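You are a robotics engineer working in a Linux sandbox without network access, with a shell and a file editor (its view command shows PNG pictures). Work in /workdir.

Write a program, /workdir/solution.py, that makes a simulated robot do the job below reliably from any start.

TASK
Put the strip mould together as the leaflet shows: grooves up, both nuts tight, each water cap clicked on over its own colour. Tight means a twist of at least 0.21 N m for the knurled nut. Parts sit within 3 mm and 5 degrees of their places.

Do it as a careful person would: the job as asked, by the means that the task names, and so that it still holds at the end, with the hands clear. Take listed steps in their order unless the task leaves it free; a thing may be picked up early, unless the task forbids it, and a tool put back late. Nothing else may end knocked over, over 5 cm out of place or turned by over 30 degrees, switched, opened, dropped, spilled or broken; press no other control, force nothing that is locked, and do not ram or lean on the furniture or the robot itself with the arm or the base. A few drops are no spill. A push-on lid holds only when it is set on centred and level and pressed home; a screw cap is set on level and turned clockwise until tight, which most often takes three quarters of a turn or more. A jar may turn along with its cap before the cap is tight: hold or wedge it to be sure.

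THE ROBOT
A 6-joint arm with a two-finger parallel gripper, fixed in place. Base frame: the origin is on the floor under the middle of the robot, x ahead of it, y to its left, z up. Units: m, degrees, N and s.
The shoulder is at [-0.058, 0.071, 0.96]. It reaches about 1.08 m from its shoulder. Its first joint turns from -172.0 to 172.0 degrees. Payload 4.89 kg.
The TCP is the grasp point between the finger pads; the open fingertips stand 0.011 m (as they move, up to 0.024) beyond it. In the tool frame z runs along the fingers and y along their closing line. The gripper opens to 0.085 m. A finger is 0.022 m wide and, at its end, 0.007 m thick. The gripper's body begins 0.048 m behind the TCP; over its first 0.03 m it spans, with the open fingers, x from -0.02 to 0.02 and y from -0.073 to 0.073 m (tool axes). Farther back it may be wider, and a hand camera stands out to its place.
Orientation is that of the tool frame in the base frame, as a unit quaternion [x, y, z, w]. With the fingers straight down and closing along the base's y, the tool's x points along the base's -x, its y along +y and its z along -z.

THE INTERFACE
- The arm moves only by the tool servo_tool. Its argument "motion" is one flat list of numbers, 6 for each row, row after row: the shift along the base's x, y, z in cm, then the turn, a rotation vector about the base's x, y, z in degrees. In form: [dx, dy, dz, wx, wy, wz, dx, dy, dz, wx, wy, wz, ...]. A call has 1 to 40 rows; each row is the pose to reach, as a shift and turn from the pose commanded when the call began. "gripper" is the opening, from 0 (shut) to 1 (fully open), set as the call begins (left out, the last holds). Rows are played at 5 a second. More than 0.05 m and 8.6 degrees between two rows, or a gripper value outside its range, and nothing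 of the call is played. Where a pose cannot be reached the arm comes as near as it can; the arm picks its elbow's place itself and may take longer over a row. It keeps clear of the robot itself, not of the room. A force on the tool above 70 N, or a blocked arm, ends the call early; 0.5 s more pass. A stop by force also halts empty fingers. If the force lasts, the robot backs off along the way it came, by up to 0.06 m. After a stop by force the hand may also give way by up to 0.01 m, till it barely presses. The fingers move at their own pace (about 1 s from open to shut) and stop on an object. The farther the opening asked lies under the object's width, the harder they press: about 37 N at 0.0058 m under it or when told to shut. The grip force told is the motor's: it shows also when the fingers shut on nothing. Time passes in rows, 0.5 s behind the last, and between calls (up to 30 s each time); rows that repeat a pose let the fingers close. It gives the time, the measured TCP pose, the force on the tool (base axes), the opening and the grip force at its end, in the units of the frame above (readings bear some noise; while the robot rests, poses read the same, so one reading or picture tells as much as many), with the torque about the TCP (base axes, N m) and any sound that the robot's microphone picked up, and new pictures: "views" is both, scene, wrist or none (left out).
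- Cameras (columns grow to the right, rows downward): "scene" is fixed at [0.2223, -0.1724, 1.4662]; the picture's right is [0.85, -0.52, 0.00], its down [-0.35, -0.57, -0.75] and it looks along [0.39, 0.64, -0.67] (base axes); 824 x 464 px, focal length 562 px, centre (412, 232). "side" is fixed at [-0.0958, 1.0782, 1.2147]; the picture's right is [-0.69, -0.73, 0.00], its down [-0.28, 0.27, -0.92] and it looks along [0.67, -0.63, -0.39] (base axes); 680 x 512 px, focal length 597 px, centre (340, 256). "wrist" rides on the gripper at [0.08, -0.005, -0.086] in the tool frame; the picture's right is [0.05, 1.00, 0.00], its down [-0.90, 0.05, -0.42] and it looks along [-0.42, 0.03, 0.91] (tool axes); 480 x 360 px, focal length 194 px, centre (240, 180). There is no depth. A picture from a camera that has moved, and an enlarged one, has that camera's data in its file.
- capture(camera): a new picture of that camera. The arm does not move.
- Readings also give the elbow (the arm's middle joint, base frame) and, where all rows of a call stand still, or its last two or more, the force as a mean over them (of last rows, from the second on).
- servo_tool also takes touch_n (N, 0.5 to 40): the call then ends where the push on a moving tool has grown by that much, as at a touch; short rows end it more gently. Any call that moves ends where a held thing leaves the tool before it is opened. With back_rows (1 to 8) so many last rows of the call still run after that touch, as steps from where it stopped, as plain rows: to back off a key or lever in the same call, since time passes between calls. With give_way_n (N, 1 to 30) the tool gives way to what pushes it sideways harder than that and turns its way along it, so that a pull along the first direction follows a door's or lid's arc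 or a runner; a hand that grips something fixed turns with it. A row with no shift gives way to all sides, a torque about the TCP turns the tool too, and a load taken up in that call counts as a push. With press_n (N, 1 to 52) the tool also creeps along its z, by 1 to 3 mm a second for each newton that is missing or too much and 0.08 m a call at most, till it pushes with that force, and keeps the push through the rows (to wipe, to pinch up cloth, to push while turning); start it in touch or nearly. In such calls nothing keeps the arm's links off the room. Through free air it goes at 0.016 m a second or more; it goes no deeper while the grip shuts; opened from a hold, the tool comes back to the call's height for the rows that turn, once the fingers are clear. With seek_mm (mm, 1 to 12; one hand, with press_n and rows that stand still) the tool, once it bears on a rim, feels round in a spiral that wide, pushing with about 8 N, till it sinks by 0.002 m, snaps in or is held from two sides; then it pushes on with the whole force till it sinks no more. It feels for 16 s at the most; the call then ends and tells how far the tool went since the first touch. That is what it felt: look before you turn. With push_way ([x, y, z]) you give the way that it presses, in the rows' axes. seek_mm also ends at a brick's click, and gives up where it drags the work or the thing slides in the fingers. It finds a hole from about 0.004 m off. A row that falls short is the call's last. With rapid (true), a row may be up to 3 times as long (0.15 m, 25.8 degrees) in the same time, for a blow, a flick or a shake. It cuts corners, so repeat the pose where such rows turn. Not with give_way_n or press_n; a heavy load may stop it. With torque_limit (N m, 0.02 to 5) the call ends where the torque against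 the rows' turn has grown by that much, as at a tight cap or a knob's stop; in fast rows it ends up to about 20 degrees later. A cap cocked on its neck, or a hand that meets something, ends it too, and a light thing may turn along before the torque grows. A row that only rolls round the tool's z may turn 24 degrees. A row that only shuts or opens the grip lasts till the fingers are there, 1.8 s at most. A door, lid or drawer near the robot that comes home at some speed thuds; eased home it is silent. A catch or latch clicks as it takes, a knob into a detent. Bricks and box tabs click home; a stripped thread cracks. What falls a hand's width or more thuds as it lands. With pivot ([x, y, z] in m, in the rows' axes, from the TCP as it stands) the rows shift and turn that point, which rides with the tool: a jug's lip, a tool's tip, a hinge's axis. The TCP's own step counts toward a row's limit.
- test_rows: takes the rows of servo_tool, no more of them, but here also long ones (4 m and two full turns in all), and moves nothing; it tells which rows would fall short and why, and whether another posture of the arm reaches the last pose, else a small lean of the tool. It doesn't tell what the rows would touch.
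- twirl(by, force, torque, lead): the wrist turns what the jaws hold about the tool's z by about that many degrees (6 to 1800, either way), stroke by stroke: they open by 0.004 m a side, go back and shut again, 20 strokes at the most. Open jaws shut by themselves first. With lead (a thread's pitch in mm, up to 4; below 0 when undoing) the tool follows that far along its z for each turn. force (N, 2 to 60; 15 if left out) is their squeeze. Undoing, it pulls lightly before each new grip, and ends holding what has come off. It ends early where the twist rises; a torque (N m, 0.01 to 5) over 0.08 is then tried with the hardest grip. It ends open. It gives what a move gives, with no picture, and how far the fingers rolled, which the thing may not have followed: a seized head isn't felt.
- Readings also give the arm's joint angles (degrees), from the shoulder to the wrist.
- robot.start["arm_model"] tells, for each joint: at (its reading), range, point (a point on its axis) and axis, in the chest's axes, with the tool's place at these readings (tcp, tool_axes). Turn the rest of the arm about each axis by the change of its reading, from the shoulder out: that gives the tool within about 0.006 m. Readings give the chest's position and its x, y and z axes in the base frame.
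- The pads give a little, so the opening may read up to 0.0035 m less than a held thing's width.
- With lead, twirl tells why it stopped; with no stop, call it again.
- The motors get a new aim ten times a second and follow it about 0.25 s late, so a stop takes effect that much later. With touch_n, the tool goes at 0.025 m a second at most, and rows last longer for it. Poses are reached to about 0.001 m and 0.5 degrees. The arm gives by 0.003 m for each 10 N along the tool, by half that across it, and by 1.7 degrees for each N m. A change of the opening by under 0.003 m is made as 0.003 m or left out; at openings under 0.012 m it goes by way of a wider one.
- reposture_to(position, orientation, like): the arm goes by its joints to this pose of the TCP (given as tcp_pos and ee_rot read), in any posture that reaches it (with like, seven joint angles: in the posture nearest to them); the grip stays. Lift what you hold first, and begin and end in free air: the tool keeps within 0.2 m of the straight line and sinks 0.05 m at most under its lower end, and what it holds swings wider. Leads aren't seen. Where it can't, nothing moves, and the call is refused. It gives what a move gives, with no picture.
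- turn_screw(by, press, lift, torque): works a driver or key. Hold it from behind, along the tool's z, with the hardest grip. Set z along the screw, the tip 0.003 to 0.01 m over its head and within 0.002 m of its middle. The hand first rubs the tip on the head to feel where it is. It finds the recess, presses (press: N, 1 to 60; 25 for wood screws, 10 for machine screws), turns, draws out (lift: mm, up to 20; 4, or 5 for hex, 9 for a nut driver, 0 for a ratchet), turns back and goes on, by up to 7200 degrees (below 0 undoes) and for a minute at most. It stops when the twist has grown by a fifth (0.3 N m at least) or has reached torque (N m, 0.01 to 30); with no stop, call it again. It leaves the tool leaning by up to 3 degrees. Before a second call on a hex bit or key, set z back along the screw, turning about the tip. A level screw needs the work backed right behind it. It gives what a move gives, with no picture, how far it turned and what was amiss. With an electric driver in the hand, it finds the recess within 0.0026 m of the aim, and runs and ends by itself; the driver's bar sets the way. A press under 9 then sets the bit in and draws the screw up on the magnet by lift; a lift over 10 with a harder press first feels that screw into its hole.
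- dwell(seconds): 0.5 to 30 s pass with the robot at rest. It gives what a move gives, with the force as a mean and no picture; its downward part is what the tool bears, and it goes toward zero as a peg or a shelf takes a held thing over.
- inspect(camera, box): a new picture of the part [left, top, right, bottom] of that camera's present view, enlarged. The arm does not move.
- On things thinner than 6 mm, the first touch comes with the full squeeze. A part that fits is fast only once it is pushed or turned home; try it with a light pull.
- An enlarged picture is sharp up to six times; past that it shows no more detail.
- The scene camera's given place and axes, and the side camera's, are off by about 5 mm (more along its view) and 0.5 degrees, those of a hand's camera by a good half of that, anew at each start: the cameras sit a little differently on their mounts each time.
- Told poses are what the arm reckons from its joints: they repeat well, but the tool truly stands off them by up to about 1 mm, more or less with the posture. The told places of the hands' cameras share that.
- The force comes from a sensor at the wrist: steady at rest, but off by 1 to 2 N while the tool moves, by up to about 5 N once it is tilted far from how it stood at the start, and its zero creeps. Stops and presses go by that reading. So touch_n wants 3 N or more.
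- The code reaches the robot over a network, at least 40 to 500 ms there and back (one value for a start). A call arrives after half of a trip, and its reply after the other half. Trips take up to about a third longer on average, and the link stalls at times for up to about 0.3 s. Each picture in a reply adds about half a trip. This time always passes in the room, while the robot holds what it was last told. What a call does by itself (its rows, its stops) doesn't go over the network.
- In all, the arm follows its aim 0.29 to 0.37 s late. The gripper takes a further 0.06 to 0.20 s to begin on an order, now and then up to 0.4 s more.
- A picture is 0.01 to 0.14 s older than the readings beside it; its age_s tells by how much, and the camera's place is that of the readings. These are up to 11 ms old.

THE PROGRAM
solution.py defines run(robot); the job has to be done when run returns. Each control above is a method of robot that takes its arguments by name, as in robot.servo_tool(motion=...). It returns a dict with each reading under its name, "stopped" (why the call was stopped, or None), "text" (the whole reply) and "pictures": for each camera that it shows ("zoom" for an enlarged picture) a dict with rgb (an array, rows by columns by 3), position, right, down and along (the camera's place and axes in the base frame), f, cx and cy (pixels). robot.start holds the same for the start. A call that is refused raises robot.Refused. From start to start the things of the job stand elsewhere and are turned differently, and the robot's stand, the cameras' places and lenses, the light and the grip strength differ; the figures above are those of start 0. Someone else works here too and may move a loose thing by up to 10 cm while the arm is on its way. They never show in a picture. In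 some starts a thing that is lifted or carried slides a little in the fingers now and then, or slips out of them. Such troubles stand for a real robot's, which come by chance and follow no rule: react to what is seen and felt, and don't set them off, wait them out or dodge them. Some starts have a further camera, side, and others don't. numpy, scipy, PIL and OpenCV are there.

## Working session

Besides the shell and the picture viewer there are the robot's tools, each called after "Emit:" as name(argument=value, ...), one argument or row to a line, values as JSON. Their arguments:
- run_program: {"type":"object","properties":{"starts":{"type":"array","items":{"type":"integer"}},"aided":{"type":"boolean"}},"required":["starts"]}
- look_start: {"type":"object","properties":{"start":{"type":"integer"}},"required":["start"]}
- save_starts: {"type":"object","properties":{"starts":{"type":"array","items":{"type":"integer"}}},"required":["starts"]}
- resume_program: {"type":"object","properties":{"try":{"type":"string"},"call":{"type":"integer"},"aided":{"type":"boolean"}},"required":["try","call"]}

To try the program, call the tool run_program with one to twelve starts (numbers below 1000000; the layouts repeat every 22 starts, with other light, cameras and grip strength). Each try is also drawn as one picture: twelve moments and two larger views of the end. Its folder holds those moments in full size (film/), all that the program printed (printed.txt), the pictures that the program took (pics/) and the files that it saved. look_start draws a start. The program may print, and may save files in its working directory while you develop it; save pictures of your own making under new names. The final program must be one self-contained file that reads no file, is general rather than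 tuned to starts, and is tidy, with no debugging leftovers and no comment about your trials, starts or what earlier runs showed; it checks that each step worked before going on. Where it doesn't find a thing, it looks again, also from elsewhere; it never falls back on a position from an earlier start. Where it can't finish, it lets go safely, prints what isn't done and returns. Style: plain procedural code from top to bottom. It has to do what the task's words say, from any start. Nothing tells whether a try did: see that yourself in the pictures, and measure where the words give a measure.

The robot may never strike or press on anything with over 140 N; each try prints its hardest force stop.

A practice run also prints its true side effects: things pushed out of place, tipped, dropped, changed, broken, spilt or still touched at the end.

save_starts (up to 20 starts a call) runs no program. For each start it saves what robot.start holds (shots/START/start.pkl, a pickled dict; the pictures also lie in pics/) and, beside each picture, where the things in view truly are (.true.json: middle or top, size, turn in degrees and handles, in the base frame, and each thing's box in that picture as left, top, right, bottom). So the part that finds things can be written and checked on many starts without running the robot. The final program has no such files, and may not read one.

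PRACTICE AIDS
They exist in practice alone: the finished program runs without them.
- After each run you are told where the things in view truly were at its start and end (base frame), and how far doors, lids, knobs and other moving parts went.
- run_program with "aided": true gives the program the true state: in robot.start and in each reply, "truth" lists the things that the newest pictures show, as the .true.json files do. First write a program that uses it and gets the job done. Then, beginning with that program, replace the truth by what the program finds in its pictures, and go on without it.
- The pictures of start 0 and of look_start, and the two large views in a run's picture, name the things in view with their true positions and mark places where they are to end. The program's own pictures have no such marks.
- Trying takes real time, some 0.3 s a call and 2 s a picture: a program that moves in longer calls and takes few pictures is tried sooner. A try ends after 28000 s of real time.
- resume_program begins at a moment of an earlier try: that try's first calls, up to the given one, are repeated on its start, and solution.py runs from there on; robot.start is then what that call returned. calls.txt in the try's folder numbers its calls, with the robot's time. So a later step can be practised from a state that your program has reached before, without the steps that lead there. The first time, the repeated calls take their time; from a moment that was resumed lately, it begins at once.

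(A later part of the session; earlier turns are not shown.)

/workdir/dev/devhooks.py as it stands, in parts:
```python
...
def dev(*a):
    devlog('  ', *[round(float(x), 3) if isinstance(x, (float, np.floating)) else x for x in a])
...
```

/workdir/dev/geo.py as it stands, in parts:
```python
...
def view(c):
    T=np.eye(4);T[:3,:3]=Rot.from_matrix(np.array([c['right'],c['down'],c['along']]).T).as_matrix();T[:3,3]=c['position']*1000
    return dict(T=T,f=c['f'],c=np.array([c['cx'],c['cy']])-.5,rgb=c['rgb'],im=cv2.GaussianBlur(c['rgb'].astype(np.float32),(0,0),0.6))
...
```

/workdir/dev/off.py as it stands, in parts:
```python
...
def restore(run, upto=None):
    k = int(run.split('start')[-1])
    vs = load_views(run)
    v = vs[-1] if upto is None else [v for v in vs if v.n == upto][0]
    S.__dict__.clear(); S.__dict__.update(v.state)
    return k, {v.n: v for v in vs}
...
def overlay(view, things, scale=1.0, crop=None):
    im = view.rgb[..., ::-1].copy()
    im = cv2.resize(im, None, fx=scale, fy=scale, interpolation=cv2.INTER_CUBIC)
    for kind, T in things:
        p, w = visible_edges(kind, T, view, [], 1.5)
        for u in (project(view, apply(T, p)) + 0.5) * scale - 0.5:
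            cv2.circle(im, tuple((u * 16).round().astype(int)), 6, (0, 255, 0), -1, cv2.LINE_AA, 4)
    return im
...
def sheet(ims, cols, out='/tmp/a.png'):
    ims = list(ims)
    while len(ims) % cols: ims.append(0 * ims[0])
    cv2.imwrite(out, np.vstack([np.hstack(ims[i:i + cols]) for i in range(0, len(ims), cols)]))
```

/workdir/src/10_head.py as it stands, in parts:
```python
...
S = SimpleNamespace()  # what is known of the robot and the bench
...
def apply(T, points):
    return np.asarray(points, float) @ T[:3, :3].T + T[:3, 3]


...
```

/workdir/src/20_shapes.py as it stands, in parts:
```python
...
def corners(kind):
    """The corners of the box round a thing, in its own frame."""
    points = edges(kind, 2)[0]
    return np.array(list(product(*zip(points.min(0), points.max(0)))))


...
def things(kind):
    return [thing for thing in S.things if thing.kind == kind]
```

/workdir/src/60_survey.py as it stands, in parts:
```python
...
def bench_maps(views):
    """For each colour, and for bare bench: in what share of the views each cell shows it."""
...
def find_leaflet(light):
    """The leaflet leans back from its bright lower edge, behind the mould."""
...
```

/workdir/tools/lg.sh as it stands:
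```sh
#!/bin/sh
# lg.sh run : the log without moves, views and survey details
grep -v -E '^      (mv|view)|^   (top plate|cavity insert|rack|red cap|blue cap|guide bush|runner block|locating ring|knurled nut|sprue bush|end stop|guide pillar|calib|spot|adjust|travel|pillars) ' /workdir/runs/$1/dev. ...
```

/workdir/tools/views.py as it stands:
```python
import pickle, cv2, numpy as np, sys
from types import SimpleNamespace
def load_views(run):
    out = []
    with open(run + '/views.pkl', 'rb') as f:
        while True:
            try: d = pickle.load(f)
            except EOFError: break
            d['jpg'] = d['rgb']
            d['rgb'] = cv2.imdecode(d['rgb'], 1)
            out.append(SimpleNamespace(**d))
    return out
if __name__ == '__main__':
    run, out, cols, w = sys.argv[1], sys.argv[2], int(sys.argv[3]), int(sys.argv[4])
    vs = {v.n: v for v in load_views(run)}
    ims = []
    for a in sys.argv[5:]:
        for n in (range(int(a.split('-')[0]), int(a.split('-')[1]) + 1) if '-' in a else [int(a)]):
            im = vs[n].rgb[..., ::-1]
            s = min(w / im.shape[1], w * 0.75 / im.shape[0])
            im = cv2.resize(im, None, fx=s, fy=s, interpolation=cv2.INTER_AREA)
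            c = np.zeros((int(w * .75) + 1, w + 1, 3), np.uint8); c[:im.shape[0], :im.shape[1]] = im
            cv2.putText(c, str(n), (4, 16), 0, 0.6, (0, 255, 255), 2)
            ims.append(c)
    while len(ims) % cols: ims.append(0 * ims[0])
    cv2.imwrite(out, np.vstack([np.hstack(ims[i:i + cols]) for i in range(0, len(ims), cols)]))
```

Emit:
run_program(
  starts=[0,1,2,3,4,5,6,7],
)

```text
start 0: the program ran to its end; ended at 1091 s after 539 calls; force stops 0; side effects: none; picture: runs/012_start0/film.png
truly, at the start (base frame, m): mould base middle [0.678, 0.551, 0.764], turned -81.0 degrees; guide pillar middle [0.709, 0.32, 0.768], turned 48.0 degrees; cavity insert middle [0.514, 0.697, 0.747], turned 13.0 degrees; end stop middle [0.499, 0.816, 0.747], turned 135.0 degrees; guide bush middle [0.818, 0.283, 0.746], turned 88.0 degrees; guide pillar middle [0.754, 0.32, 0.768], turned -172.0 degrees; cavity insert middle [0.61, 0.792, 0.747], turned 1.0 degrees; end stop middle [0.636, 0.24, 0.747], turned -35.0 degrees; guide bush middle [0.5, 0.221, 0.746], turned 93.0 degrees; runner block middle [0.601, 0.153, 0.747], turned -165.0 degrees; top plate middle [0.557, 0.523, 0.742], turned -79.0 degrees; sprue bush middle [0.508, 0.152, 0.747], turned -14.0 degrees; locating ring middle [0.513, 0.325, 0.74], turned -64.0 degrees; knurled nut middle [0.509, 0.426, 0.743], turned 128.0 degrees; knurled nut middle [0.686, 0.839, 0.743], turned -16.0 degrees; blue water cap middle [0.457, 0.515, 0.745], turned -88.0 degrees
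truly, at the end (base frame, m): mould base middle [0.678, 0.552, 0.764], turned -81.0 degrees; guide pillar middle [0.712, 0.425, 0.772], turned 58.0 degrees; cavity insert middle [0.712, 0.557, 0.755], turned 99.0 degrees; end stop middle [0.709, 0.446, 0.755], turned 99.0 degrees; guide bush middle [0.673, 0.682, 0.777], turned 118.0 degrees; guide pillar middle [0.673, 0.682, 0.772], turned -148.0 degrees; cavity insert middle [0.674, 0.551, 0.755], turned 99.0 degrees; end stop middle [0.676, 0.661, 0.755], turned 99.0 degrees; guide bush middle [0.712, 0.425, 0.777], turned 108.0 degrees; runner block middle [0.692, 0.554, 0.755], turned -81.0 degrees; top plate middle [0.693, 0.553, 0.772], turned -81.0 degrees; sprue bush middle [0.693, 0.553, 0.778], turned 16.0 degrees; locating ring middle [0.692, 0.554, 0.782], turned -49.0 degrees; knurled nut middle [0.683, 0.615, 0.785], turned 1.0 degrees; knurled nut middle [0.702, 0.492, 0.785], turned 164.0 degrees; blue water cap middle [0.621, 0.654, 0.763], turned -103.0 degrees

start 1: the program crashed; ended at 196 s after 219 calls; force stops 0; side effects: the hand isn't clear of cavity; picture: runs/012_start1/film.png
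truly, at the start (base frame, m): mould base middle [0.785, -0.094, 0.775], turned -138.0 degrees; guide pillar middle [0.638, -0.271, 0.779], turned 31.0 degrees; cavity insert middle [0.907, 0.059, 0.759], turned 139.0 degrees; end stop middle [0.448, -0.303, 0.759], turned -66.0 degrees; guide bush middle [0.681, -0.383, 0.758], turned 134.0 degrees; guide pillar middle [0.658, -0.307, 0.779], turned -86.0 degrees; cavity insert middle [0.692, 0.055, 0.759], turned -135.0 degrees; end stop middle [0.634, -0.391, 0.759], turned -60.0 degrees; guide bush middle [0.666, -0.491, 0.758], turned 1.0 degrees; runner block middle [0.584, -0.437, 0.759], turned -51.0 degrees; top plate middle [0.693, -0.042, 0.755], turned -135.0 degrees; sprue bush middle [0.426, -0.234, 0.759], turned -58.0 degrees; locating ring middle [1.113, 0.008, 0.753], turned 110.0 degrees; knurled nut middle [0.912, 0.28, 0.756], turned 75.0 degrees; knurled nut middle [0.482, -0.198, 0.756], turned 96.0 degrees; blue water cap middle [0.546, -0.153, 0.758], turned -144.0 degrees
truly, at the end (base frame, m): mould base middle [0.786, -0.094, 0.775], turned -138.0 degrees; guide pillar middle [0.638, -0.271, 0.779], turned 31.0 degrees; cavity insert middle [0.81, -0.115, 0.772], turned -138.0 degrees; end stop middle [0.448, -0.303, 0.759], turned -66.0 degrees; guide bush middle [0.681, -0.383, 0.758], turned 134.0 degrees; guide pillar middle [0.658, -0.307, 0.779], turned -86.0 degrees; cavity insert middle [0.692, 0.055, 0.759], turned -135.0 degrees; end stop middle [0.634, -0.391, 0.759], turned -60.0 degrees; guide bush middle [0.666, -0.491, 0.758], turned 1.0 degrees; runner block middle [0.795, -0.104, 0.767], turned 42.0 degrees; top plate middle [0.693, -0.042, 0.755], turned -135.0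 degrees; sprue bush middle [0.426, -0.234, 0.759], turned -58.0 degrees; locating ring middle [1.113, 0.008, 0.753], turned 110.0 degrees; knurled nut middle [0.912, 0.28, 0.756], turned 75.0 degrees; knurled nut middle [0.482, -0.198, 0.756], turned 96.0 degrees; blue water cap middle [0.546, -0.153, 0.758], turned -144.0 degrees
Traceback (most recent call last):
  File "solution.py", line 1410, in run
    put_in(*to_do[0])
    ~~~~~~^^^^^^^^^^^
  File "solution.py", line 1361, in put_in
    done = any(press(thing, force) < 1.2 for force in (15, 30, 45))
  File "solution.py", line 1361, in <genexpr>
    done = any(press(thing, force) < 1.2 for force in (15, 30, 45))
               ~~~~~^^^^^^^^^^^^^^
  File "solution.py", line 1305, in press
    slide(raised(H, -1 - force / 3), step=2, touch_n=force)
    ~~~~~^^^^^^^^^^^^^^^^^^^^^^^^^^^^^^^^^^^^^^^^^^^^^^^^^^
  File "solution.py", line 345, in slide
    return play(line(S.aim, goal, step) + [goal] * rest, **options)
  File "solution.py", line 319, in play
    note(S.robot.servo_tool(motion=(rows / [10, 10, 10, 1, 1, 1]).ravel().tolist(), **options))
         ~~~~~~~~~~~~~~~~~~^^^^^^^^^^^^^^^^^^^^^^^^^^^^^^^^^^^^^^^^^^^^^^^^^^^^^^^^^^^^^^^^^^^
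Refused: 45 is not a number from 0.5 to 40

start 2: the program ran to its end; ended at 1061 s after 577 calls; force stops 0; side effects: none; picture: runs/012_start2/film.png
truly, at the start (base frame, m): mould base middle [0.732, 0.304, 0.767], turned -101.0 degrees; guide pillar middle [0.712, 0.058, 0.771], turned 38.0 degrees; cavity insert middle [0.878, 0.678, 0.749], turned -3.0 degrees; end stop middle [0.557, 0.58, 0.749], turned 122.0 degrees; guide bush middle [0.545, 0.509, 0.748], turned -50.0 degrees; guide pillar middle [0.758, 0.056, 0.771], turned 174.0 degrees; cavity insert middle [0.736, 0.593, 0.749], turned 174.0 degrees; end stop middle [0.657, -0.017, 0.749], turned 150.0 degrees; guide bush middle [0.618, -0.078, 0.748], turned 150.0 degrees; runner block middle [0.532, 0.229, 0.749], turned -147.0 degrees; top plate middle [0.614, 0.32, 0.744], turned -94.0 degrees; sprue bush middle [0.577, 0.065, 0.749], turned 114.0 degrees; locating ring middle [0.83, -0.012, 0.742], turned -88.0 degrees; knurled nut middle [0.573, 0.142, 0.745], turned -176.0 degrees; knurled nut middle [0.912, -0.021, 0.745], turned -170.0 degrees; blue water cap middle [0.688, -0.05, 0.747], turned -27.0 degrees
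truly, at the end (base frame, m): mould base middle [0.732, 0.304, 0.767], turned -101.0 degrees; guide pillar middle [0.721, 0.171, 0.775], turned 44.0 degrees; cavity insert middle [0.728, 0.305, 0.757], turned 79.0 degrees; end stop middle [0.769, 0.41, 0.757], turned 79.0 degrees; guide bush middle [0.773, 0.431, 0.779], turned -64.0 degrees; guide pillar middle [0.773, 0.431, 0.775], turned -165.0 degrees; cavity insert middle [0.767, 0.297, 0.757], turned -101.0 degrees; end stop middle [0.726, 0.192, 0.757], turned -101.0 degrees; guide bush middle [0.722, 0.171, 0.779], turned 180.0 degrees; runner block middle [0.747, 0.301, 0.757], turned -101.0 degrees; top plate middle [0.748, 0.301, 0.774], turned -101.0 degrees; sprue bush middle [0.747, 0.301, 0.78], turned 129.0 degrees; locating ring middle [0.747, 0.301, 0.785], turned -57.0 degrees; knurled nut middle [0.735, 0.239, 0.788], turned 61.0 degrees; knurled nut middle [0.76, 0.363, 0.788], turned 96.0 degrees; blue water cap middle [0.68, 0.257, 0.766], turned -12.0 degrees

start 3: the program ran to its end; ended at 954 s after 495 calls; force stops 0; side effects: none; picture: runs/012_start3/film.png
truly, at the start (base frame, m): mould base middle [0.672, 0.312, 0.772], turned -93.0 degrees; guide pillar middle [0.627, 0.086, 0.775], turned -98.0 degrees; cavity insert middle [0.599, 0.562, 0.754], turned 30.0 degrees; end stop middle [0.615, 0.678, 0.754], turned -171.0 degrees; guide bush middle [0.532, -0.014, 0.753], turned 14.0 degrees; guide pillar middle [0.672, 0.08, 0.775], turned -98.0 degrees; cavity insert middle [0.465, 0.474, 0.754], turned -90.0 degrees; end stop middle [0.74, 0.738, 0.754], turned 26.0 degrees; guide bush middle [0.742, 0.033, 0.753], turned 108.0 degrees;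 runner block middle [0.502, 0.717, 0.754], turned 104.0 degrees; top plate middle [0.516, 0.322, 0.749], turned -92.0 degrees; sprue bush middle [0.582, -0.043, 0.754], turned -99.0 degrees; locating ring middle [0.517, 0.087, 0.748], turned -162.0 degrees; knurled nut middle [0.472, -0.009, 0.751], turned 166.0 degrees; knurled nut middle [0.501, -0.074, 0.751], turned -90.0 degrees; blue water cap middle [0.566, 0.179, 0.752], turned 6.0 degrees
truly, at the end (base frame, m): mould base middle [0.672, 0.312, 0.772], turned -93.0 degrees; guide pillar middle [0.681, 0.182, 0.779], turned -93.0 degrees; cavity insert middle [0.706, 0.31, 0.762], turned 87.0 degrees; end stop middle [0.693, 0.42, 0.762], turned -93.0 degrees; guide bush middle [0.694, 0.441, 0.784], turned 59.0 degrees; guide pillar middle [0.694, 0.44, 0.779], turned -63.0 degrees; cavity insert middle [0.669, 0.312, 0.762], turned -93.0 degrees; end stop middle [0.682, 0.203, 0.762], turned 87.0 degrees; guide bush middle [0.68, 0.182, 0.784], turned 108.0 degrees; runner block middle [0.687, 0.311, 0.762], turned 87.0 degrees; top plate middle [0.687, 0.311, 0.779], turned -93.0 degrees; sprue bush middle [0.687, 0.311, 0.785], turned -68.0 degrees; locating ring middle [0.687, 0.311, 0.789], turned -147.0 degrees; knurled nut middle [0.691, 0.373, 0.792], turned 39.0 degrees; knurled nut middle [0.684, 0.249, 0.792], turned 151.0 degrees; blue water cap middle [0.629, 0.259, 0.77], turned 6.0 degrees

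start 4: the program crashed; ended at 852 s after 442 calls; force stops 0; side effects: none; picture: runs/012_start4/film.png
truly, at the start (base frame, m): mould base middle [0.764, 0.403, 0.772], turned -94.0 degrees; guide pillar middle [0.732, 0.152, 0.776], turned -100.0 degrees; cavity insert middle [0.714, 0.595, 0.754], turned 16.0 degrees; end stop middle [0.536, 0.425, 0.754], turned 162.0 degrees; guide bush middle [0.883, 0.027, 0.753], turned 162.0 degrees; guide pillar middle [0.765, 0.12, 0.776], turned -169.0 degrees; cavity insert middle [0.67, 0.728, 0.754], turned -113.0 degrees; end stop middle [0.949, 0.119, 0.754], turned -28.0 degrees; guide bush middle [0.585, 0.735, 0.753], turned -96.0 degrees; runner block middle [0.668, 0.068, 0.754], turned -120.0 degrees; top plate middle [0.645, 0.387, 0.749], turned 84.0 degrees; sprue bush middle [0.612, 0.079, 0.754], turned 75.0 degrees; locating ring middle [0.553, 0.311, 0.747], turned 76.0 degrees; knurled nut middle [0.872, 0.153, 0.751], turned -166.0 degrees; knurled nut middle [0.56, 0.592, 0.751], turned 114.0 degrees; blue water cap middle [0.526, 0.153, 0.752], turned 166.0 degrees
truly, at the end (base frame, m): mould base middle [0.764, 0.403, 0.772], turned -94.0 degrees; guide pillar middle [0.789, 0.535, 0.78], turned -74.0 degrees; cavity insert middle [0.799, 0.4, 0.762], turned 86.0 degrees; end stop middle [0.771, 0.291, 0.762], turned -94.0 degrees; guide bush middle [0.789, 0.534, 0.785], turned -169.0 degrees; guide pillar middle [0.769, 0.269, 0.78], turned -160.0 degrees; cavity insert middle [0.76, 0.404, 0.762], turned -94.0 degrees; end stop middle [0.788, 0.513, 0.762], turned 85.0 degrees; guide bush middle [0.769, 0.27, 0.785], turned -125.0 degrees; runner block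 middle [0.779, 0.402, 0.762], turned -94.0 degrees; top plate middle [0.779, 0.402, 0.78], turned 86.0 degrees; sprue bush middle [0.779, 0.402, 0.786], turned 90.0 degrees; locating ring middle [0.779, 0.402, 0.79], turned 76.0 degrees; knurled nut middle [0.774, 0.339, 0.793], turned -99.0 degrees; knurled nut middle [0.784, 0.465, 0.793], turned 70.0 degrees; blue water cap middle [0.526, 0.153, 0.752], turned 166.0 degrees
Traceback (most recent call last):
  File "solution.py", line 1410, in run
    put_in(*to_do[0])
    ~~~~~~^^^^^^^^^^^
  File "solution.py", line 1358, in put_in
    press(thing, force)
    ~~~~~^^^^^^^^^^^^^^
  File "solution.py", line 1305, in press
    slide(raised(H, -1 - force / 3), step=2, touch_n=force)
    ~~~~~^^^^^^^^^^^^^^^^^^^^^^^^^^^^^^^^^^^^^^^^^^^^^^^^^^
  File "solution.py", line 345, in slide
    return play(line(S.aim, goal, step) + [goal] * rest, **options)
  File "solution.py", line 319, in play
    note(S.robot.servo_tool(motion=(rows / [10, 10, 10, 1, 1, 1]).ravel().tolist(), **options))
         ~~~~~~~~~~~~~~~~~~^^^^^^^^^^^^^^^^^^^^^^^^^^^^^^^^^^^^^^^^^^^^^^^^^^^^^^^^^^^^^^^^^^^
Refused: 52 is not a number from 0.5 to 40

start 5: the program ran to its end; ended at 800 s after 592 calls; force stops 0; side effects: none; picture: runs/012_start5/film.png
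truly, at the start (base frame, m): mould base middle [0.707, 0.505, 0.777], turned -99.0 degrees; guide pillar middle [0.771, 0.207, 0.781], turned 58.0 degrees; cavity insert middle [0.505, 0.72, 0.759], turned 99.0 degrees; end stop middle [0.759, 0.739, 0.759], turned 97.0 degrees; guide bush middle [0.94, 0.232, 0.758], turned -168.0 degrees; guide pillar middle [0.816, 0.215, 0.781], turned -32.0 degrees; cavity insert middle [0.715, 0.826, 0.759], turned -175.0 degrees; end stop middle [0.676, 0.722, 0.759], turned 126.0 degrees; guide bush middle [0.513, 0.582, 0.758], turned -162.0 degrees; runner block middle [0.607, 0.739, 0.759], turned 91.0 degrees; top plate middle [0.59, 0.542, 0.754], turned 82.0 degrees; sprue bush middle [0.567, 0.244, 0.759], turned 69.0 degrees; locating ring middle [0.548, 0.34, 0.753], turned -134.0 degrees; knurled nut middle [0.838, 0.117, 0.756], turned 116.0 degrees; knurled nut middle [0.618, 0.161, 0.756], turned 116.0 degrees; blue water cap middle [0.571, 0.134, 0.758], turned -50.0 degrees
truly, at the end (base frame, m): mould base middle [0.707, 0.505, 0.777], turned -99.0 degrees; guide pillar middle [0.701, 0.374, 0.785], turned 69.0 degrees; cavity insert middle [0.741, 0.5, 0.767], turned 81.0 degrees; end stop middle [0.705, 0.395, 0.767], turned 81.0 degrees; guide bush middle [0.921, 0.22, 0.758], turned -168.0 degrees; guide pillar middle [0.743, 0.632, 0.785], turned -2.0 degrees; cavity insert middle [0.703, 0.506, 0.767], turned -99.0 degrees; end stop middle [0.739, 0.611, 0.767], turned 81.0 degrees; guide bush middle [0.742, 0.632, 0.79], turned -162.0 degrees; runner block middle [0.722, 0.503, 0.767], turned 82.0 degrees; top plate middle [0.722, 0.503, 0.785], turned 81.0 degrees; sprue bush middle [0.567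, 0.244, 0.759], turned 69.0 degrees; locating ring middle [0.548, 0.34, 0.753], turned -134.0 degrees; knurled nut middle [0.838, 0.117, 0.756], turned 116.0 degrees; knurled nut middle [0.618, 0.161, 0.756], turned 116.0 degrees; blue water cap middle [0.571, 0.134, 0.758], turned -50.0 degrees
Not done: guide bush, sprue bush, locating ring, knurled nut, knurled nut, blue cap, red cap, blue cap, red cap

start 6: the program ran to its end; ended at 1149 s after 539 calls; force stops 0; side effects: none; picture: runs/012_start6/film.png
truly, at the start (base frame, m): mould base middle [0.67, 0.382, 0.774], turned -84.0 degrees; guide pillar middle [0.681, 0.182, 0.778], turned 117.0 degrees; cavity insert middle [0.558, 0.58, 0.758], turned -11.0 degrees; end stop middle [0.7, 0.7, 0.758], turned 112.0 degrees; guide bush middle [0.752, 0.722, 0.757], turned 5.0 degrees; guide pillar middle [0.723, 0.19, 0.778], turned -59.0 degrees; cavity insert middle [0.711, 0.647, 0.758], turned 13.0 degrees; end stop middle [0.555, 0.025, 0.758], turned -148.0 degrees; guide bush middle [0.855, 0.152, 0.757], turned -45.0 degrees; runner block middle [0.726, 0.113, 0.758], turned -64.0 degrees; top plate middle [0.53, 0.38, 0.753], turned 100.0 degrees; sprue bush middle [0.762, 0.054, 0.758], turned 131.0 degrees; locating ring middle [0.925, 0.091, 0.751], turned 63.0 degrees; knurled nut middle [0.572, 0.139, 0.754], turned 166.0 degrees; knurled nut middle [0.768, 0.774, 0.754], turned 132.0 degrees; blue water cap middle [0.505, 0.211, 0.756], turned -126.0 degrees
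truly, at the end (base frame, m): mould base middle [0.67, 0.382, 0.774], turned -84.0 degrees; guide pillar middle [0.698, 0.259, 0.782], turned 113.0 degrees; cavity insert middle [0.703, 0.385, 0.765], turned 96.0 degrees; end stop middle [0.696, 0.279, 0.765], turned 96.0 degrees; guide bush middle [0.698, 0.259, 0.786], turned -24.0 degrees; guide pillar middle [0.671, 0.507, 0.782], turned -33.0 degrees; cavity insert middle [0.667, 0.381, 0.765], turned 96.0 degrees; end stop middle [0.673, 0.487, 0.765], turned -83.0 degrees; guide bush middle [0.671, 0.507, 0.786], turned 60.0 degrees; runner block middle [0.685, 0.383, 0.765], turned 96.0 degrees; top plate middle [0.685, 0.383, 0.781], turned 96.0 degrees; sprue bush middle [0.685, 0.383, 0.787], turned 161.0 degrees; locating ring middle [0.685, 0.383, 0.792], turned 93.0 degrees; knurled nut middle [0.678, 0.442, 0.794], turned 17.0 degrees; knurled nut middle [0.691, 0.324, 0.794], turned -37.0 degrees; blue water cap middle [0.62, 0.482, 0.773], turned -111.0 degrees

start 7: the program ran to its end; ended at 656 s after 486 calls; force stops 0; side effects: strip mould leaflet is still touched; picture: runs/012_start7/film.png
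truly, at the start (base frame, m): mould base middle [0.686, 0.443, 0.761], turned -93.0 degrees; guide pillar middle [0.685, 0.235, 0.765], turned -95.0 degrees; cavity insert middle [0.539, 0.729, 0.743], turned -65.0 degrees; end stop middle [0.459, 0.517, 0.743], turned -81.0 degrees; guide bush middle [0.631, 0.028, 0.742], turned 164.0 degrees; guide pillar middle [0.731, 0.231, 0.765], turned -95.0 degrees; cavity insert middle [0.741, 0.716, 0.743], turned 5.0 degrees; end stop middle [0.7, 0.797, 0.743], turned 148.0 degrees; guide bush middle [0.826, 0.168, 0.742], turned 96.0 degrees; runner block middle [0.471, 0.618, 0.743], turned -95.0 degrees; top plate middle [0.547, 0.454, 0.738], turned -92.0 degrees; sprue bush middle [0.819, 0.076, 0.743], turned -110.0 degrees; locating ring middle [0.894, 0.113, 0.737], turned 43.0 degrees; knurled nut middle [0.874, 0.176, 0.74], turned -5.0 degrees; knurled nut middle [0.688, 0.113, 0.74], turned -126.0 degrees; blue water cap middle [0.602, 0.07, 0.741], turned 4.0 degrees
truly, at the end (base frame, m): mould base middle [0.686, 0.443, 0.761], turned -93.0 degrees; guide pillar middle [0.707, 0.575, 0.769], turned -77.0 degrees; cavity insert middle [0.721, 0.442, 0.751], turned -93.0 degrees; end stop middle [0.707, 0.554, 0.751], turned -93.0 degrees; guide bush middle [0.707, 0.575, 0.774], turned -152.0 degrees; guide pillar middle [0.695, 0.31, 0.769], turned -93.0 degrees; cavity insert middle [0.682, 0.444, 0.751], turned 87.0 degrees; end stop middle [0.696, 0.331, 0.751], turned -93.0 degrees; guide bush middle [0.826, 0.168, 0.742], turned 96.0 degrees; runner block middle [0.701, 0.443, 0.751], turned -92.0 degrees; top plate middle [0.701, 0.442, 0.769], turned -93.0 degrees; sprue bush middle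 [0.819, 0.076, 0.743], turned -110.0 degrees; locating ring middle [0.894, 0.113, 0.737], turned 43.0 degrees; knurled nut middle [0.874, 0.176, 0.74], turned -5.0 degrees; knurled nut middle [0.688, 0.113, 0.74], turned -126.0 degrees; blue water cap middle [0.602, 0.07, 0.741], turned 4.0 degrees
Not done: guide bush, sprue bush, locating ring, knurled nut, knurled nut, blue cap, red cap, blue cap, red cap
```

```bash
cd /workdir; for k in 0 1 2 3 4 5 6 7; do echo "## $k"; tools/lg.sh 012_start$k | grep -E 'TROUBLE|STOCK lacking \{.+\}'; done; cat > tools/mv.sh <<'EOF'
#!/bin/sh
# mv.sh run from-pattern [nth] [lines]: the full log from the nth match on
awk -v pat="$2" -v n="${3:-1}" '$0 ~ pat {c++} c>=n' /workdir/runs/$1/dev.log | grep -v -E '^   (top plate|cavity insert|rack|red cap|blue cap|guide bush|runner block|locating ring|knurled nut|sprue bush|end stop|guide pillar) ' | head -${4:-30} | sed 's/  */ /g; s/np.float64//g; s/the force on the tool changed by as much as was asked; the commanded pose now lies on the row.s line, as far along as the tool got/TOUCH/; s/ real [0-9]*//' | cut -c1-280
EOF
chmod +x tools/mv.sh; tools/mv.sh 012_start1 '===== cavity' 1 40
```

```text
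## 0
## 1
## 2
 STOCK lacking {'end stop': 1} []
TROUBLE no end stop is at hand
## 3
## 4
## 5
TROUBLE the arm was stopped on its way
TROUBLE there is no clear way
TROUBLE there is no clear way
TROUBLE there is no clear way
## 6
## 7
TROUBLE there is no clear way
 STOCK lacking {'guide bush': 1, 'knurled nut': 1} []
TROUBLE no guide bush is at hand
TROUBLE the fingers met something
===== cavity insert [ 0. 18.]
 plan 0 9.579
 travel rise 0 stops 2
 mv t=122 n=17 {'gripper': 0.315} p [-193.2 -45.7 88. ] err [-0.29 -0.22 -0.1 -0.1 0.2 -0. ] F [ 1. -1. 0.6] T [0.16 0.14 0.02] w 26.9 g 0
 view 21 (1440, 480) f 1014
 there cavity insert 0.531 [0.3 0.5 0. 0. 0. 0.01]
 mv t=126 n=10 {'touch_n': 6} p [-192.4 -44.6 37.7] err [ 0.21 0.31 -0.4 -0.1 0.2 -0.01] F [ 0.6 -0.5 0.6] T [0.07 0.08 0.02] w 26.9 g 0
 mv t=127 n=1 {'gripper': 0.0} p [-192.5 -44.6 37.9] err [ 0.07 0.3 -0.2 -0.1 0.2 -0.01] F [-0.1 -0.7 0.8] T [ 0.17 -0.02 0. ] w 15.0 g 40
 view 22 (1440, 480) f 1014
 there cavity insert 0.567 [ 0.22 -4.15 0. 0. 0. -0.02]
 grip 0.183 [ 4.39 0.24 -0.19 0.21 -0.08 0. ]
 mv t=130 n=2 {} p [-192.4 -45.1 46.4] err [ 0.16 -0.2 0.31 -0.1 0.19 -0.01] F [-0. -0.5 -3.9] T [ 0.08 -0.02 -0.01] w 15.0 g 41
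 travel rise 45 stops 2
 mv t=137 n=20 {} p [-4.4 18.3 64.1] err [ 0.05 0.28 -0.32 0. 0.16 -0.08] F [-0.2 -0.6 -3.4] T [ 0.11 -0.02 0.02] w 15.0 g 41
 view 23 (1440, 480) f 845
 load cavity insert 0.595 [-0.05 -0.18 -0.02 0.19 -0.03 -0.12] 0.645 [-3.9 -0.18 -0.37 0.23 0.16 -0.11]
 view 24 (720, 960) f 507
 base 0.532 [-0.08 0.05 0.02 0. 0. -0. ]
 mv t=140 n=1 {} p [-4.2 18.1 59.2] err [ 0.17 0.21 -0.2 0.08 0.24 0.04] F [-0.1 -0.1 -3.9] T [ 0.04 -0.01 0.02] w 15.0 g 41
 mv t=142 n=4 {'touch_n': 10} p [-4.5 18.2 55.7] err [-0.04 0.27 3.23 -0.05 0.53 0.04] F [ 2.1 -2.4 3.5] T [ 0.14 0.4 -0.01] w 15.0 g 41
 LOWERED cavity insert (0, 0) [-0.04 0.27 10.41 -0.05 0.53 0.04]
 mv t=143 n=3 {} p [-4.2 18.1 61.2] err [ 0.25 0.14 -0.2 -0.04 -0.08 0.15] F [ 0.1 -0.1 -4.1] T [ 0.04 0.02 -0.01] w 15.0 g 40
 view 25 (1440, 480) f 845
 load cavity insert 0.587 [-0.53 -0.18 -0.01 0.07 -0.02 0.06] 0.631 [-3.9 -0.15 -0.42 -0. 0.05 0.06]
 view 26 (720, 960) f 507
 base 0.516 [ 0.15 -0.06 0.02 0. 0. 0. ]
 mv t=147 n=1 {} p [-3.7 17.7 58.9] err [ 0.24 -0.13 -0.49 0.03 -0.06 0.09] F [ 0.2 -1. -3.8] T [0.15 0.03 0.01] w 15.0 g 41
 mv t=148 n=4 {'touch_n': 10} p [-3.9 17.6 54.3] err [ 0.03 -0.22 1.82 0.02 0.55 0.09] F [ 1.3 -0.8 1.2] T [0.06 0.35 0.02] w 15.0 g 40
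 LOWERED cavity insert (0, 0) [ 0.03 -0.22 9.02 0.02 0.55 0.09]
 mv t=150 n=3 {} p [-3.7 17.7 60.8] err [ 0.17 -0.07 -0.59 0.03 -0.06 0.09] F [ 0.3 -0.6 -4.8] T [ 0.09 0.05 -0.01] w 15.0 g 41
 view 27 (1440, 480) f 845
 load cavity insert 0.578 [-0.43 -0.13 -0.01 -0.02 -0.1 -0.05] 0.648 [-3.62 -0.07 -0.46 -0.2 -0.79 -0.05]
 view 28 (720, 960) f 507
 base 0.519 [-0.01 0.15 -0.01 0. 0. -0. ]
 mv t=153 n=1 {} p [-2.2 17.7 59.5] err [0.09 0.07 0.11 0.01 0.04 0.14] F [ 0.6 -0.2 -4.2] T [ 0.03 0.09 -0.02] w 15.0 g 41
 mv t=155 n=4 {'touch_n': 10} p [-2.2 17.8 54.1] err [ 0.16 0.14 1.6 -0.08 0.44 0.03] F [ 2.1 -2.3 0.5] T [ 0.13 0.2 -0.02] w 15.0 g 41
 LOWERED cavity insert (1.2, 0) [ 0.16 0.14 8.83 -0.08 0.44 0.03]
 mv t=156 n=3 {} p [-2.1 17.9 61.4] err [0.23 0.22 0.01 0.01 0.04 0.14] F [ 0.2 -1. -3.9] T [0.16 0.03 0. ] w 15.0 g 41
 view 29 (1440, 480) f 845
 load cavity insert 0.552 [ 0.36 0.02 -0. 0.05 -0.1 0.05] 0.62 [-3.16 -0. -0.18 0.1 -0.73 0.06]
```

```bash
cd /workdir && tools/mv.sh 012_start4 '===== blue' 1 40 | tail -22
```

```text
 mv t=779 n=1 {} p [-111.9 -57.1 62.1] err [ 0.65 0.14 -0.12 0.08 0.04 -0.07] F [ 0.6 0.9 -1.7] T [-0.14 0.07 0.02] w 16.4 g 36
 mv t=781 n=9 {'touch_n': 10} p [-112.5 -57.2 47.8] err [ 0.06 -0. 2.82 0.19 0.06 -0.07] F [1. 0.3 4.5] T [-0.18 0.05 0. ] w 16.4 g 36
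 LOWERED blue cap (0, 0) [ 0.06 -0. 0.82 0.19 0.06 -0.07]
 mv t=784 n=1 {'gripper': 0.287} p [-112.5 -57.2 47.9] err [ 0.06 -0. 2.92 0.08 0.04 -0.07] F [ 0.6 1.1 -1. ] T [-0.17 0.08 0. ] w 24.4 g 0
 mv t=786 n=4 {} p [-112.7 -57.1 80.3] err [-0.06 0.05 -0.09 0.06 0.04 -0.06] F [ 0.4 1. -1.6] T [-0.15 0.05 -0.01] w 24.4 g 0
 mv t=788 n=5 {'gripper': 0.0} p [-112.5 -57.3 83.4] err [-0.24 -0.27 -0.14 0.03 -0.11 0.02] F [ 0.7 0.9 -1.7] T [-0.15 0.11 -0.01] w 0.0 g 26
 mv t=792 n=16 {'touch_n': 25} p [-112.8 -56.6 61.9] err [-0.59 0.4 9.7 0.22 0.07 0.02] F [ 1.2 -3.2 16.7] T [-0.27 -0.02 0.01] w 0.0 g 26
 PRESSED blue cap 25 0.364 False
 mv t=793 n=4 {} p [-112.9 -56.7 73.7] err [-0.69 0.4 0.16 0.03 -0.11 0.02] F [ 0.3 1.1 -1.9] T [-0.17 0.03 -0.01] w 0.0 g 26
 mv t=796 n=4 {} p [-112.7 -57. 108.2] err [-0.38 -0.03 -0.35 0.03 -0.1 0.02] F [ 0.2 1.4 -1.8] T [-0.21 0.02 -0.01] w 0.0 g 26
 mv t=797 n=4 {'gripper': 0.0} p [-112.7 -56.9 83.3] err [-0.46 0.11 -0.24 0.03 -0.11 0.02] F [ 0.1 1.3 -1.2] T [-0.17 0.03 0. ] w 0.0 g 26
 mv t=801 n=18 {'touch_n': 38} p [-112.7 -57. 60.9] err [-0.46 0.01 13.03 0.4 0.24 0.02] F [ 0.8 -2.6 22.3] T [-0.27 -0.06 0. ] w 0.0 g 26 heard: snap
 PRESSED blue cap 38 -0.636 True
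 mv t=803 n=5 {} p [-112. -57.1 73.7] err [ 0.25 -0.04 0.16 0.03 -0.11 0.02] F [ 0.1 0.9 -1.4] T [-0.13 0.01 -0.01] w 0.0 g 26
 mv t=805 n=5 {} p [-112. -57.3 118.6] err [ 0.25 -0.23 0.05 0.03 -0.1 0.02] F [ 0. 1.2 -1.4] T [-0.17 0.01 -0.01] w 0.0 g 26
 view 90 (360, 480) f 1155
 seated blue cap 0.556 [-0.3 -0.25 0.14 0. 0. 0. ]
===== red cap [-56. -57.]
 plan 0 14.648
 travel rise 0 stops 2
 mv t=810 n=18 {'gripper': 0.334} p [344.4 -16. 78.1] err [ 0.26 -0.01 -0.08 0.11 0.12 -0.12] F [ 0.1 0.7 -1.2] T [-0.11 0. 0.01] w 28.9 g 0
 view 91 (360, 480) f 1155
```

```bash
cd /workdir && tools/mv.sh 012_start5 '===== guide bush' 2 200 | grep -v -E 'view|, 280|2[78][0-9]\.[0-9 ]*\] err' | head -30; echo; tools/mv.sh 012_start7 '===== guide bush' 2 200 | grep -v -E 'view|2[78][0-9]\.[0-9 ]*\] err' | head -40
```

```text
===== guide bush [130. 0.]
 bring guide bush 16 [0. 0. 0.] 1.0 4 -62.951 [234. 256.] [247. 241.]
 travel rise 0 stops 3
 mv t=641 n=22 {'gripper': 0.424} p [253.5 251.3 75.2] err [ 0.25 0.17 -0.3 0.02 0.04 0.2 ] F [-0.6 -0.1 2.3] T [-0.02 -0.15 0. ] w 35.7 g 0
 there guide bush 0.605 [-0.64 2.23 0. 0. 0. 0. ]
 mv t=645 n=11 {'touch_n': 6} p [239.2 257.2 27.1] err [-0.12 0.29 -0.34 0.02 0.04 0.2 ] F [-1. -0.6 2.5] T [ 0.03 -0.2 -0.04] w 35.7 g 0
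 mv t=647 n=1 {'gripper': 0.0} p [239.3 257.1 27.2] err [-0. 0.2 -0.24 0.1 -0.05 0.18] F [-1. -0.6 2.5] T [ 0.03 -0.24 -0.03] w 24.1 g 23
 there guide bush 0.531 [-0.25 0.23 0. 0. 0. 0. ]
 grip 0.045 [-0.31 -0.13 -0.16 -0.05 -0.02 0.21]
 mv t=649 n=2 {} p [239.2 256.9 35. ] err [-0.07 -0.02 -0.42 0.02 0.04 0.19] F [-0.3 -0.6 0.7] T [ 0.04 -0.06 -0.04] w 24.1 g 22
 travel rise 0 stops 2
 mv t=651 n=5 {} p [253.5 239. 54.2] err [-0.25 -0.3 0. -0.08 0.08 0.01] F [-0.6 -0.3 0.8] T [-0.03 -0.1 -0.01] w 24.1 g 23
 load guide bush 0.552 [ 0.28 0.02 0.01 -0.87 0.07 0.88] 0.73 [ 0.28 -0.07 0.24 -0.23 1.53 0.07]
 mv t=653 n=1 {} p [254.5 239.2 52.1] err [ 0.36 0.29 0.78 -0.16 -0.05 -0.05] F [-0.6 -0.2 1.5] T [-0.03 -0.13 -0.01] w 24.1 g 23
 mv t=656 n=9 {'touch_n': 5} p [254.4 239.4 27.3] err [ 0.23 0.47 1.48 -0.16 -0.05 -0.05] F [-0.9 -0.7 4. ] T [ 0.02 -0.13 -0.02] w 24.1 g 22
 mv t=658 n=1 {'gripper': 0.401} p [254.4 239.3 26.1] err [ 0.25 0.38 0.28 -0.16 -0.05 -0.05] F [-0.6 -0.3 2.4] T [-0. -0.1 -0.01] w 33.6 g 0
 mv t=660 n=5 {} p [267. 235.4 69. ] err [-0.2 0.11 0.25 -0.05 0.04 0. ] F [-1.6 -0.3 1.5] T [-0.01 -0.25 -0.05] w 33.6 g 0
 plan 0 9.008
TROUBLE there is no clear way
===== guide bush [130. 0.]
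 mv t=662 n=5 {} p [266.9 235.3 68.9] err [-0.27 -0.01 0.14 -0.05 0.03 0. ] F [-1.5 -0.2 1.4] T [ 0.02 -0.24 -0.06] w 33.6 g 0
 mv t=664 n=4 {} p [275.6 233.1 97.1] err [-0.29 0.3 -0.28 -0.06 0.02 -0.06] F [-0.8 -0.5 1.2] T [ 0.03 -0.14 -0.05] w 33.6 g 0
 travel rise 0 stops 2
 mv t=668 n=14 {} p [327.5 53. 200.3] err [-0.03 -0.13 0.3 -0.06 0.02 -0.06] F [-0. -0.8 1.7] T [-0.02 -0.07 -0.02] w 33.6 g 0
 follow base 0.649 [-0.22 -0.16 0. 0. 0. 0.06]
 STOCK lacking {} []
 plan 0 10.91
TROUBLE there is no clear way
===== guide bush [130. 0.]
 mv t=739 n=4 {} p [ 0.4 -65.5 310.1] err [ 0.26 -0.68 0.09 0.01 -0.11 0.04] F [-0.7 -0. 0. ] T [-0.01 -0.07 -0.02] w 85.1 g 0

===== guide bush [133. 0.]
 plan 0 5.077
TROUBLE there is no clear way
===== guide bush [133. 0.]
 mv t=498 n=5 {} p [-134.8 -2.8 110.9] err [ 0.13 -0.45 -0.2 0.05 0.2 -0.2 ] F [ 0. 0.2 -0.1] T [-0.01 -0.01 -0.01] w 32.8 g 0
 mv t=500 n=4 {} p [-135.3 -3. 141.4] err [ 0.34 -0.1 0.33 0.05 0.19 -0.19] F [-0.2 0.4 -0.4] T [-0.05 -0.03 0. ] w 32.8 g 0
 travel rise 0 stops 2
 mv t=503 n=9 {} p [-129.7 -90.6 199.8] err [-0.19 0.13 -0.25 0.05 0.18 -0.18] F [-0.3 -0. 0. ] T [-0.08 -0.08 0. ] w 32.8 g 0
 follow base 0.648 [-0.45 -0.44 0. 0. 0. -0.02]
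 STOCK lacking {'guide bush': 1, 'knurled nut': 1} []
TROUBLE no guide bush is at hand
===== guide bush [133. 0.]
 mv t=578 n=4 {} p [ 0.4 5.5 310. ] err [ 0.17 0.14 -0.04 0.01 -0.21 0.07] F [-0.2 0.3 -0.1] T [-0.05 -0.01 -0.01] w 85.2 g 0
 travel rise 0 stops 2
 mv t=582 n=12 {} p [ 6.1 -78.6 199.8] err [ 0.01 0.35 -0.25 0.01 -0.2 0.07] F [0.2 0.3 0.6] T [-0.03 0.03 0.02] w 85.2 g 0
 follow base 0.646 [ 0.1 -0.12 0. 0. 0. 0.04]
 STOCK lacking {} []
 plan 0 11.507
 travel rise 0 stops 2
 mv t=653 n=22 {'gripper': 0.43} p [269. 137.8 88.2] err [ 0.37 -0.32 1.59 0.33 0.35 0.29] F [ 0.6 -2.3 4.7] T [0.09 0.16 0.12] w 36.4 g 0
 there guide bush 0.659 [-0.32 1. 0. 0. 0. 0. ]
 mv t=655 n=11 {'touch_n': 6} p [268.7 137.7 87.3] err [ 0.39 -1.44 50.69 0.33 0.35 0.29] F [ 0.8 -1.7 1.6] T [0.07 0.08 0.05] w 36.4 g 0 stopped in row 3: TOUCH
TROUBLE the fingers met something
```

View /workdir/runs/012_start7/film.png

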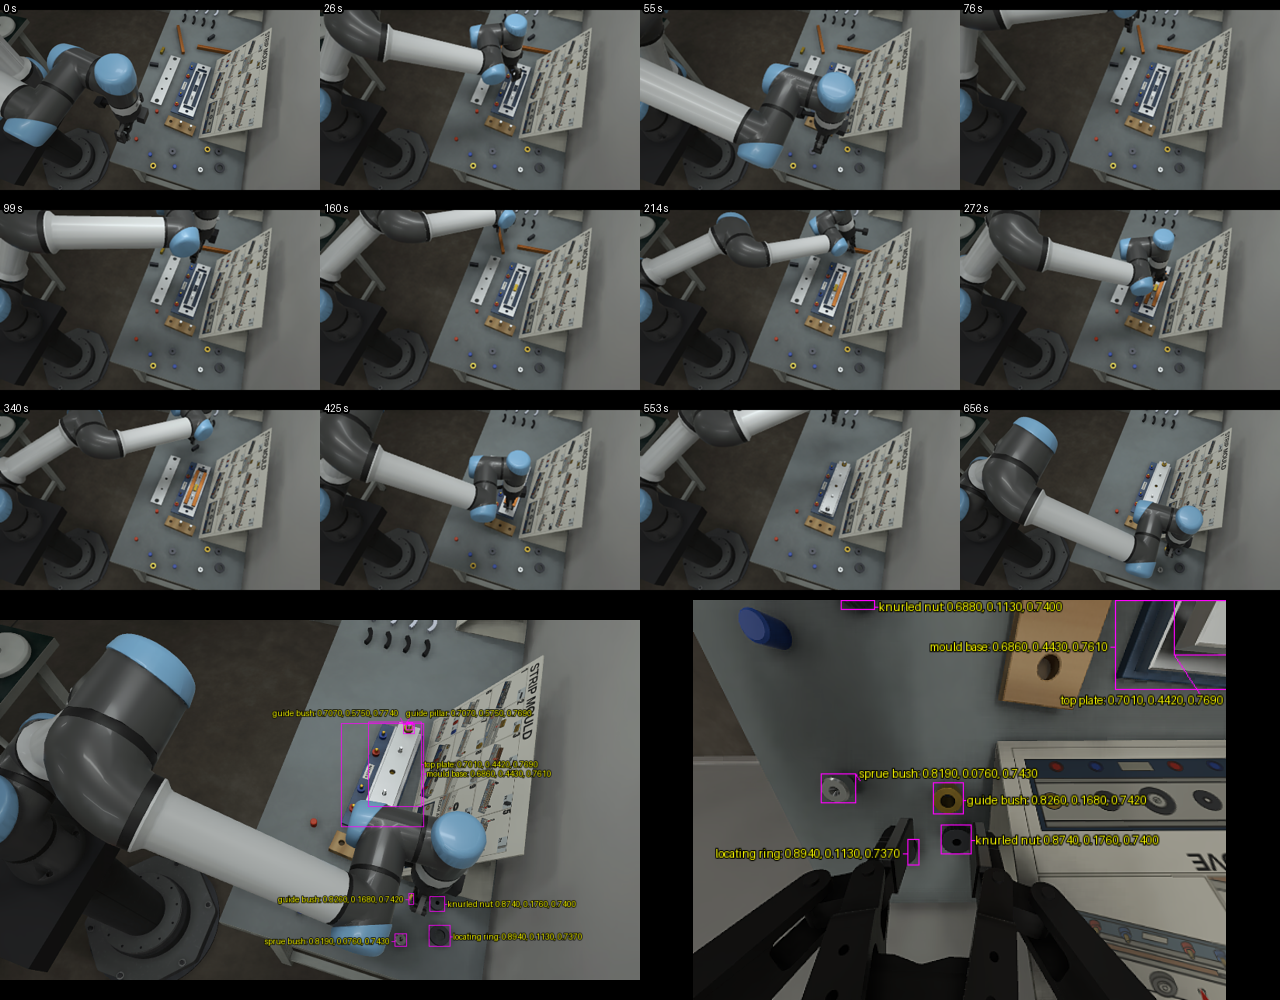

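```bash
cd /workdir && cat >> dev/off.py <<'EOF'
def surveys_of(vs):
    ns = [n for n in sorted(vs) if vs[n].rgb.shape[:2] == (1080, 1440)]
    return [[vs[n] for n in ns[i:i + 7]] for i in range(0, len(ns) - 6, 7)]
def use_state(view):
    S.__dict__.clear(); S.__dict__.update(pickle.loads(pickle.dumps(view.state))); S.skins = {}; S.ground = []
EOF
cat > dev/t7.py <<'EOF'
exec(open('/workdir/dev/off.py').read())
ims=[]
for run_ in sys.argv[1:]:
    k, vs = restore(run_)
    for views in surveys_of(vs):
        use_state(views[-1]); S.things=[t for t in S.things if t.fitted]
        m=bench_maps(views)['light']
        find_leaflet(m)
        L=things('leaflet')[0]
        print(run_, apply(inv(S.base)@L.pose, corners('leaflet'))[[1,5]].round().ravel(), round(S.scale,3))
        if len(ims)<6: ims.append(overlay(views[0],[('leaflet',L.pose)],0.45)); ims.append(cv2.resize(cv2.cvtColor((m[::-1]*255).astype(np.uint8),cv2.COLOR_GRAY2BGR)[30:270,150:470],ims[0].shape[1::-1]))
sheet(ims,2)
EOF
python3 dev/t7.py runs/012_start7 runs/012_start5 runs/012_start2
```

```text
runs/012_start7 [-215.   54.    6.  232.   85.    6.] 1.021
runs/012_start7 [-96.  62.   6. 283.  89.   6.] 1.021
runs/012_start7 [-71.  65.   6. 307.  98.   6.] 1.021
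runs/012_start5 [-202.   57.    6.  216.  177.    6.] 1.003
runs/012_start5 [-202.   55.    6.  217.  175.    6.] 1.003
runs/012_start5 [-201.   55.    6.  216.  175.    6.] 1.003
runs/012_start5 [-202.   57.    6.  216.  177.    6.] 1.003
runs/012_start2 [-185.   58.    6.  209.   99.    6.] 1.019
runs/012_start2 [-185.   56.    6.  210.   97.    6.] 1.019
```

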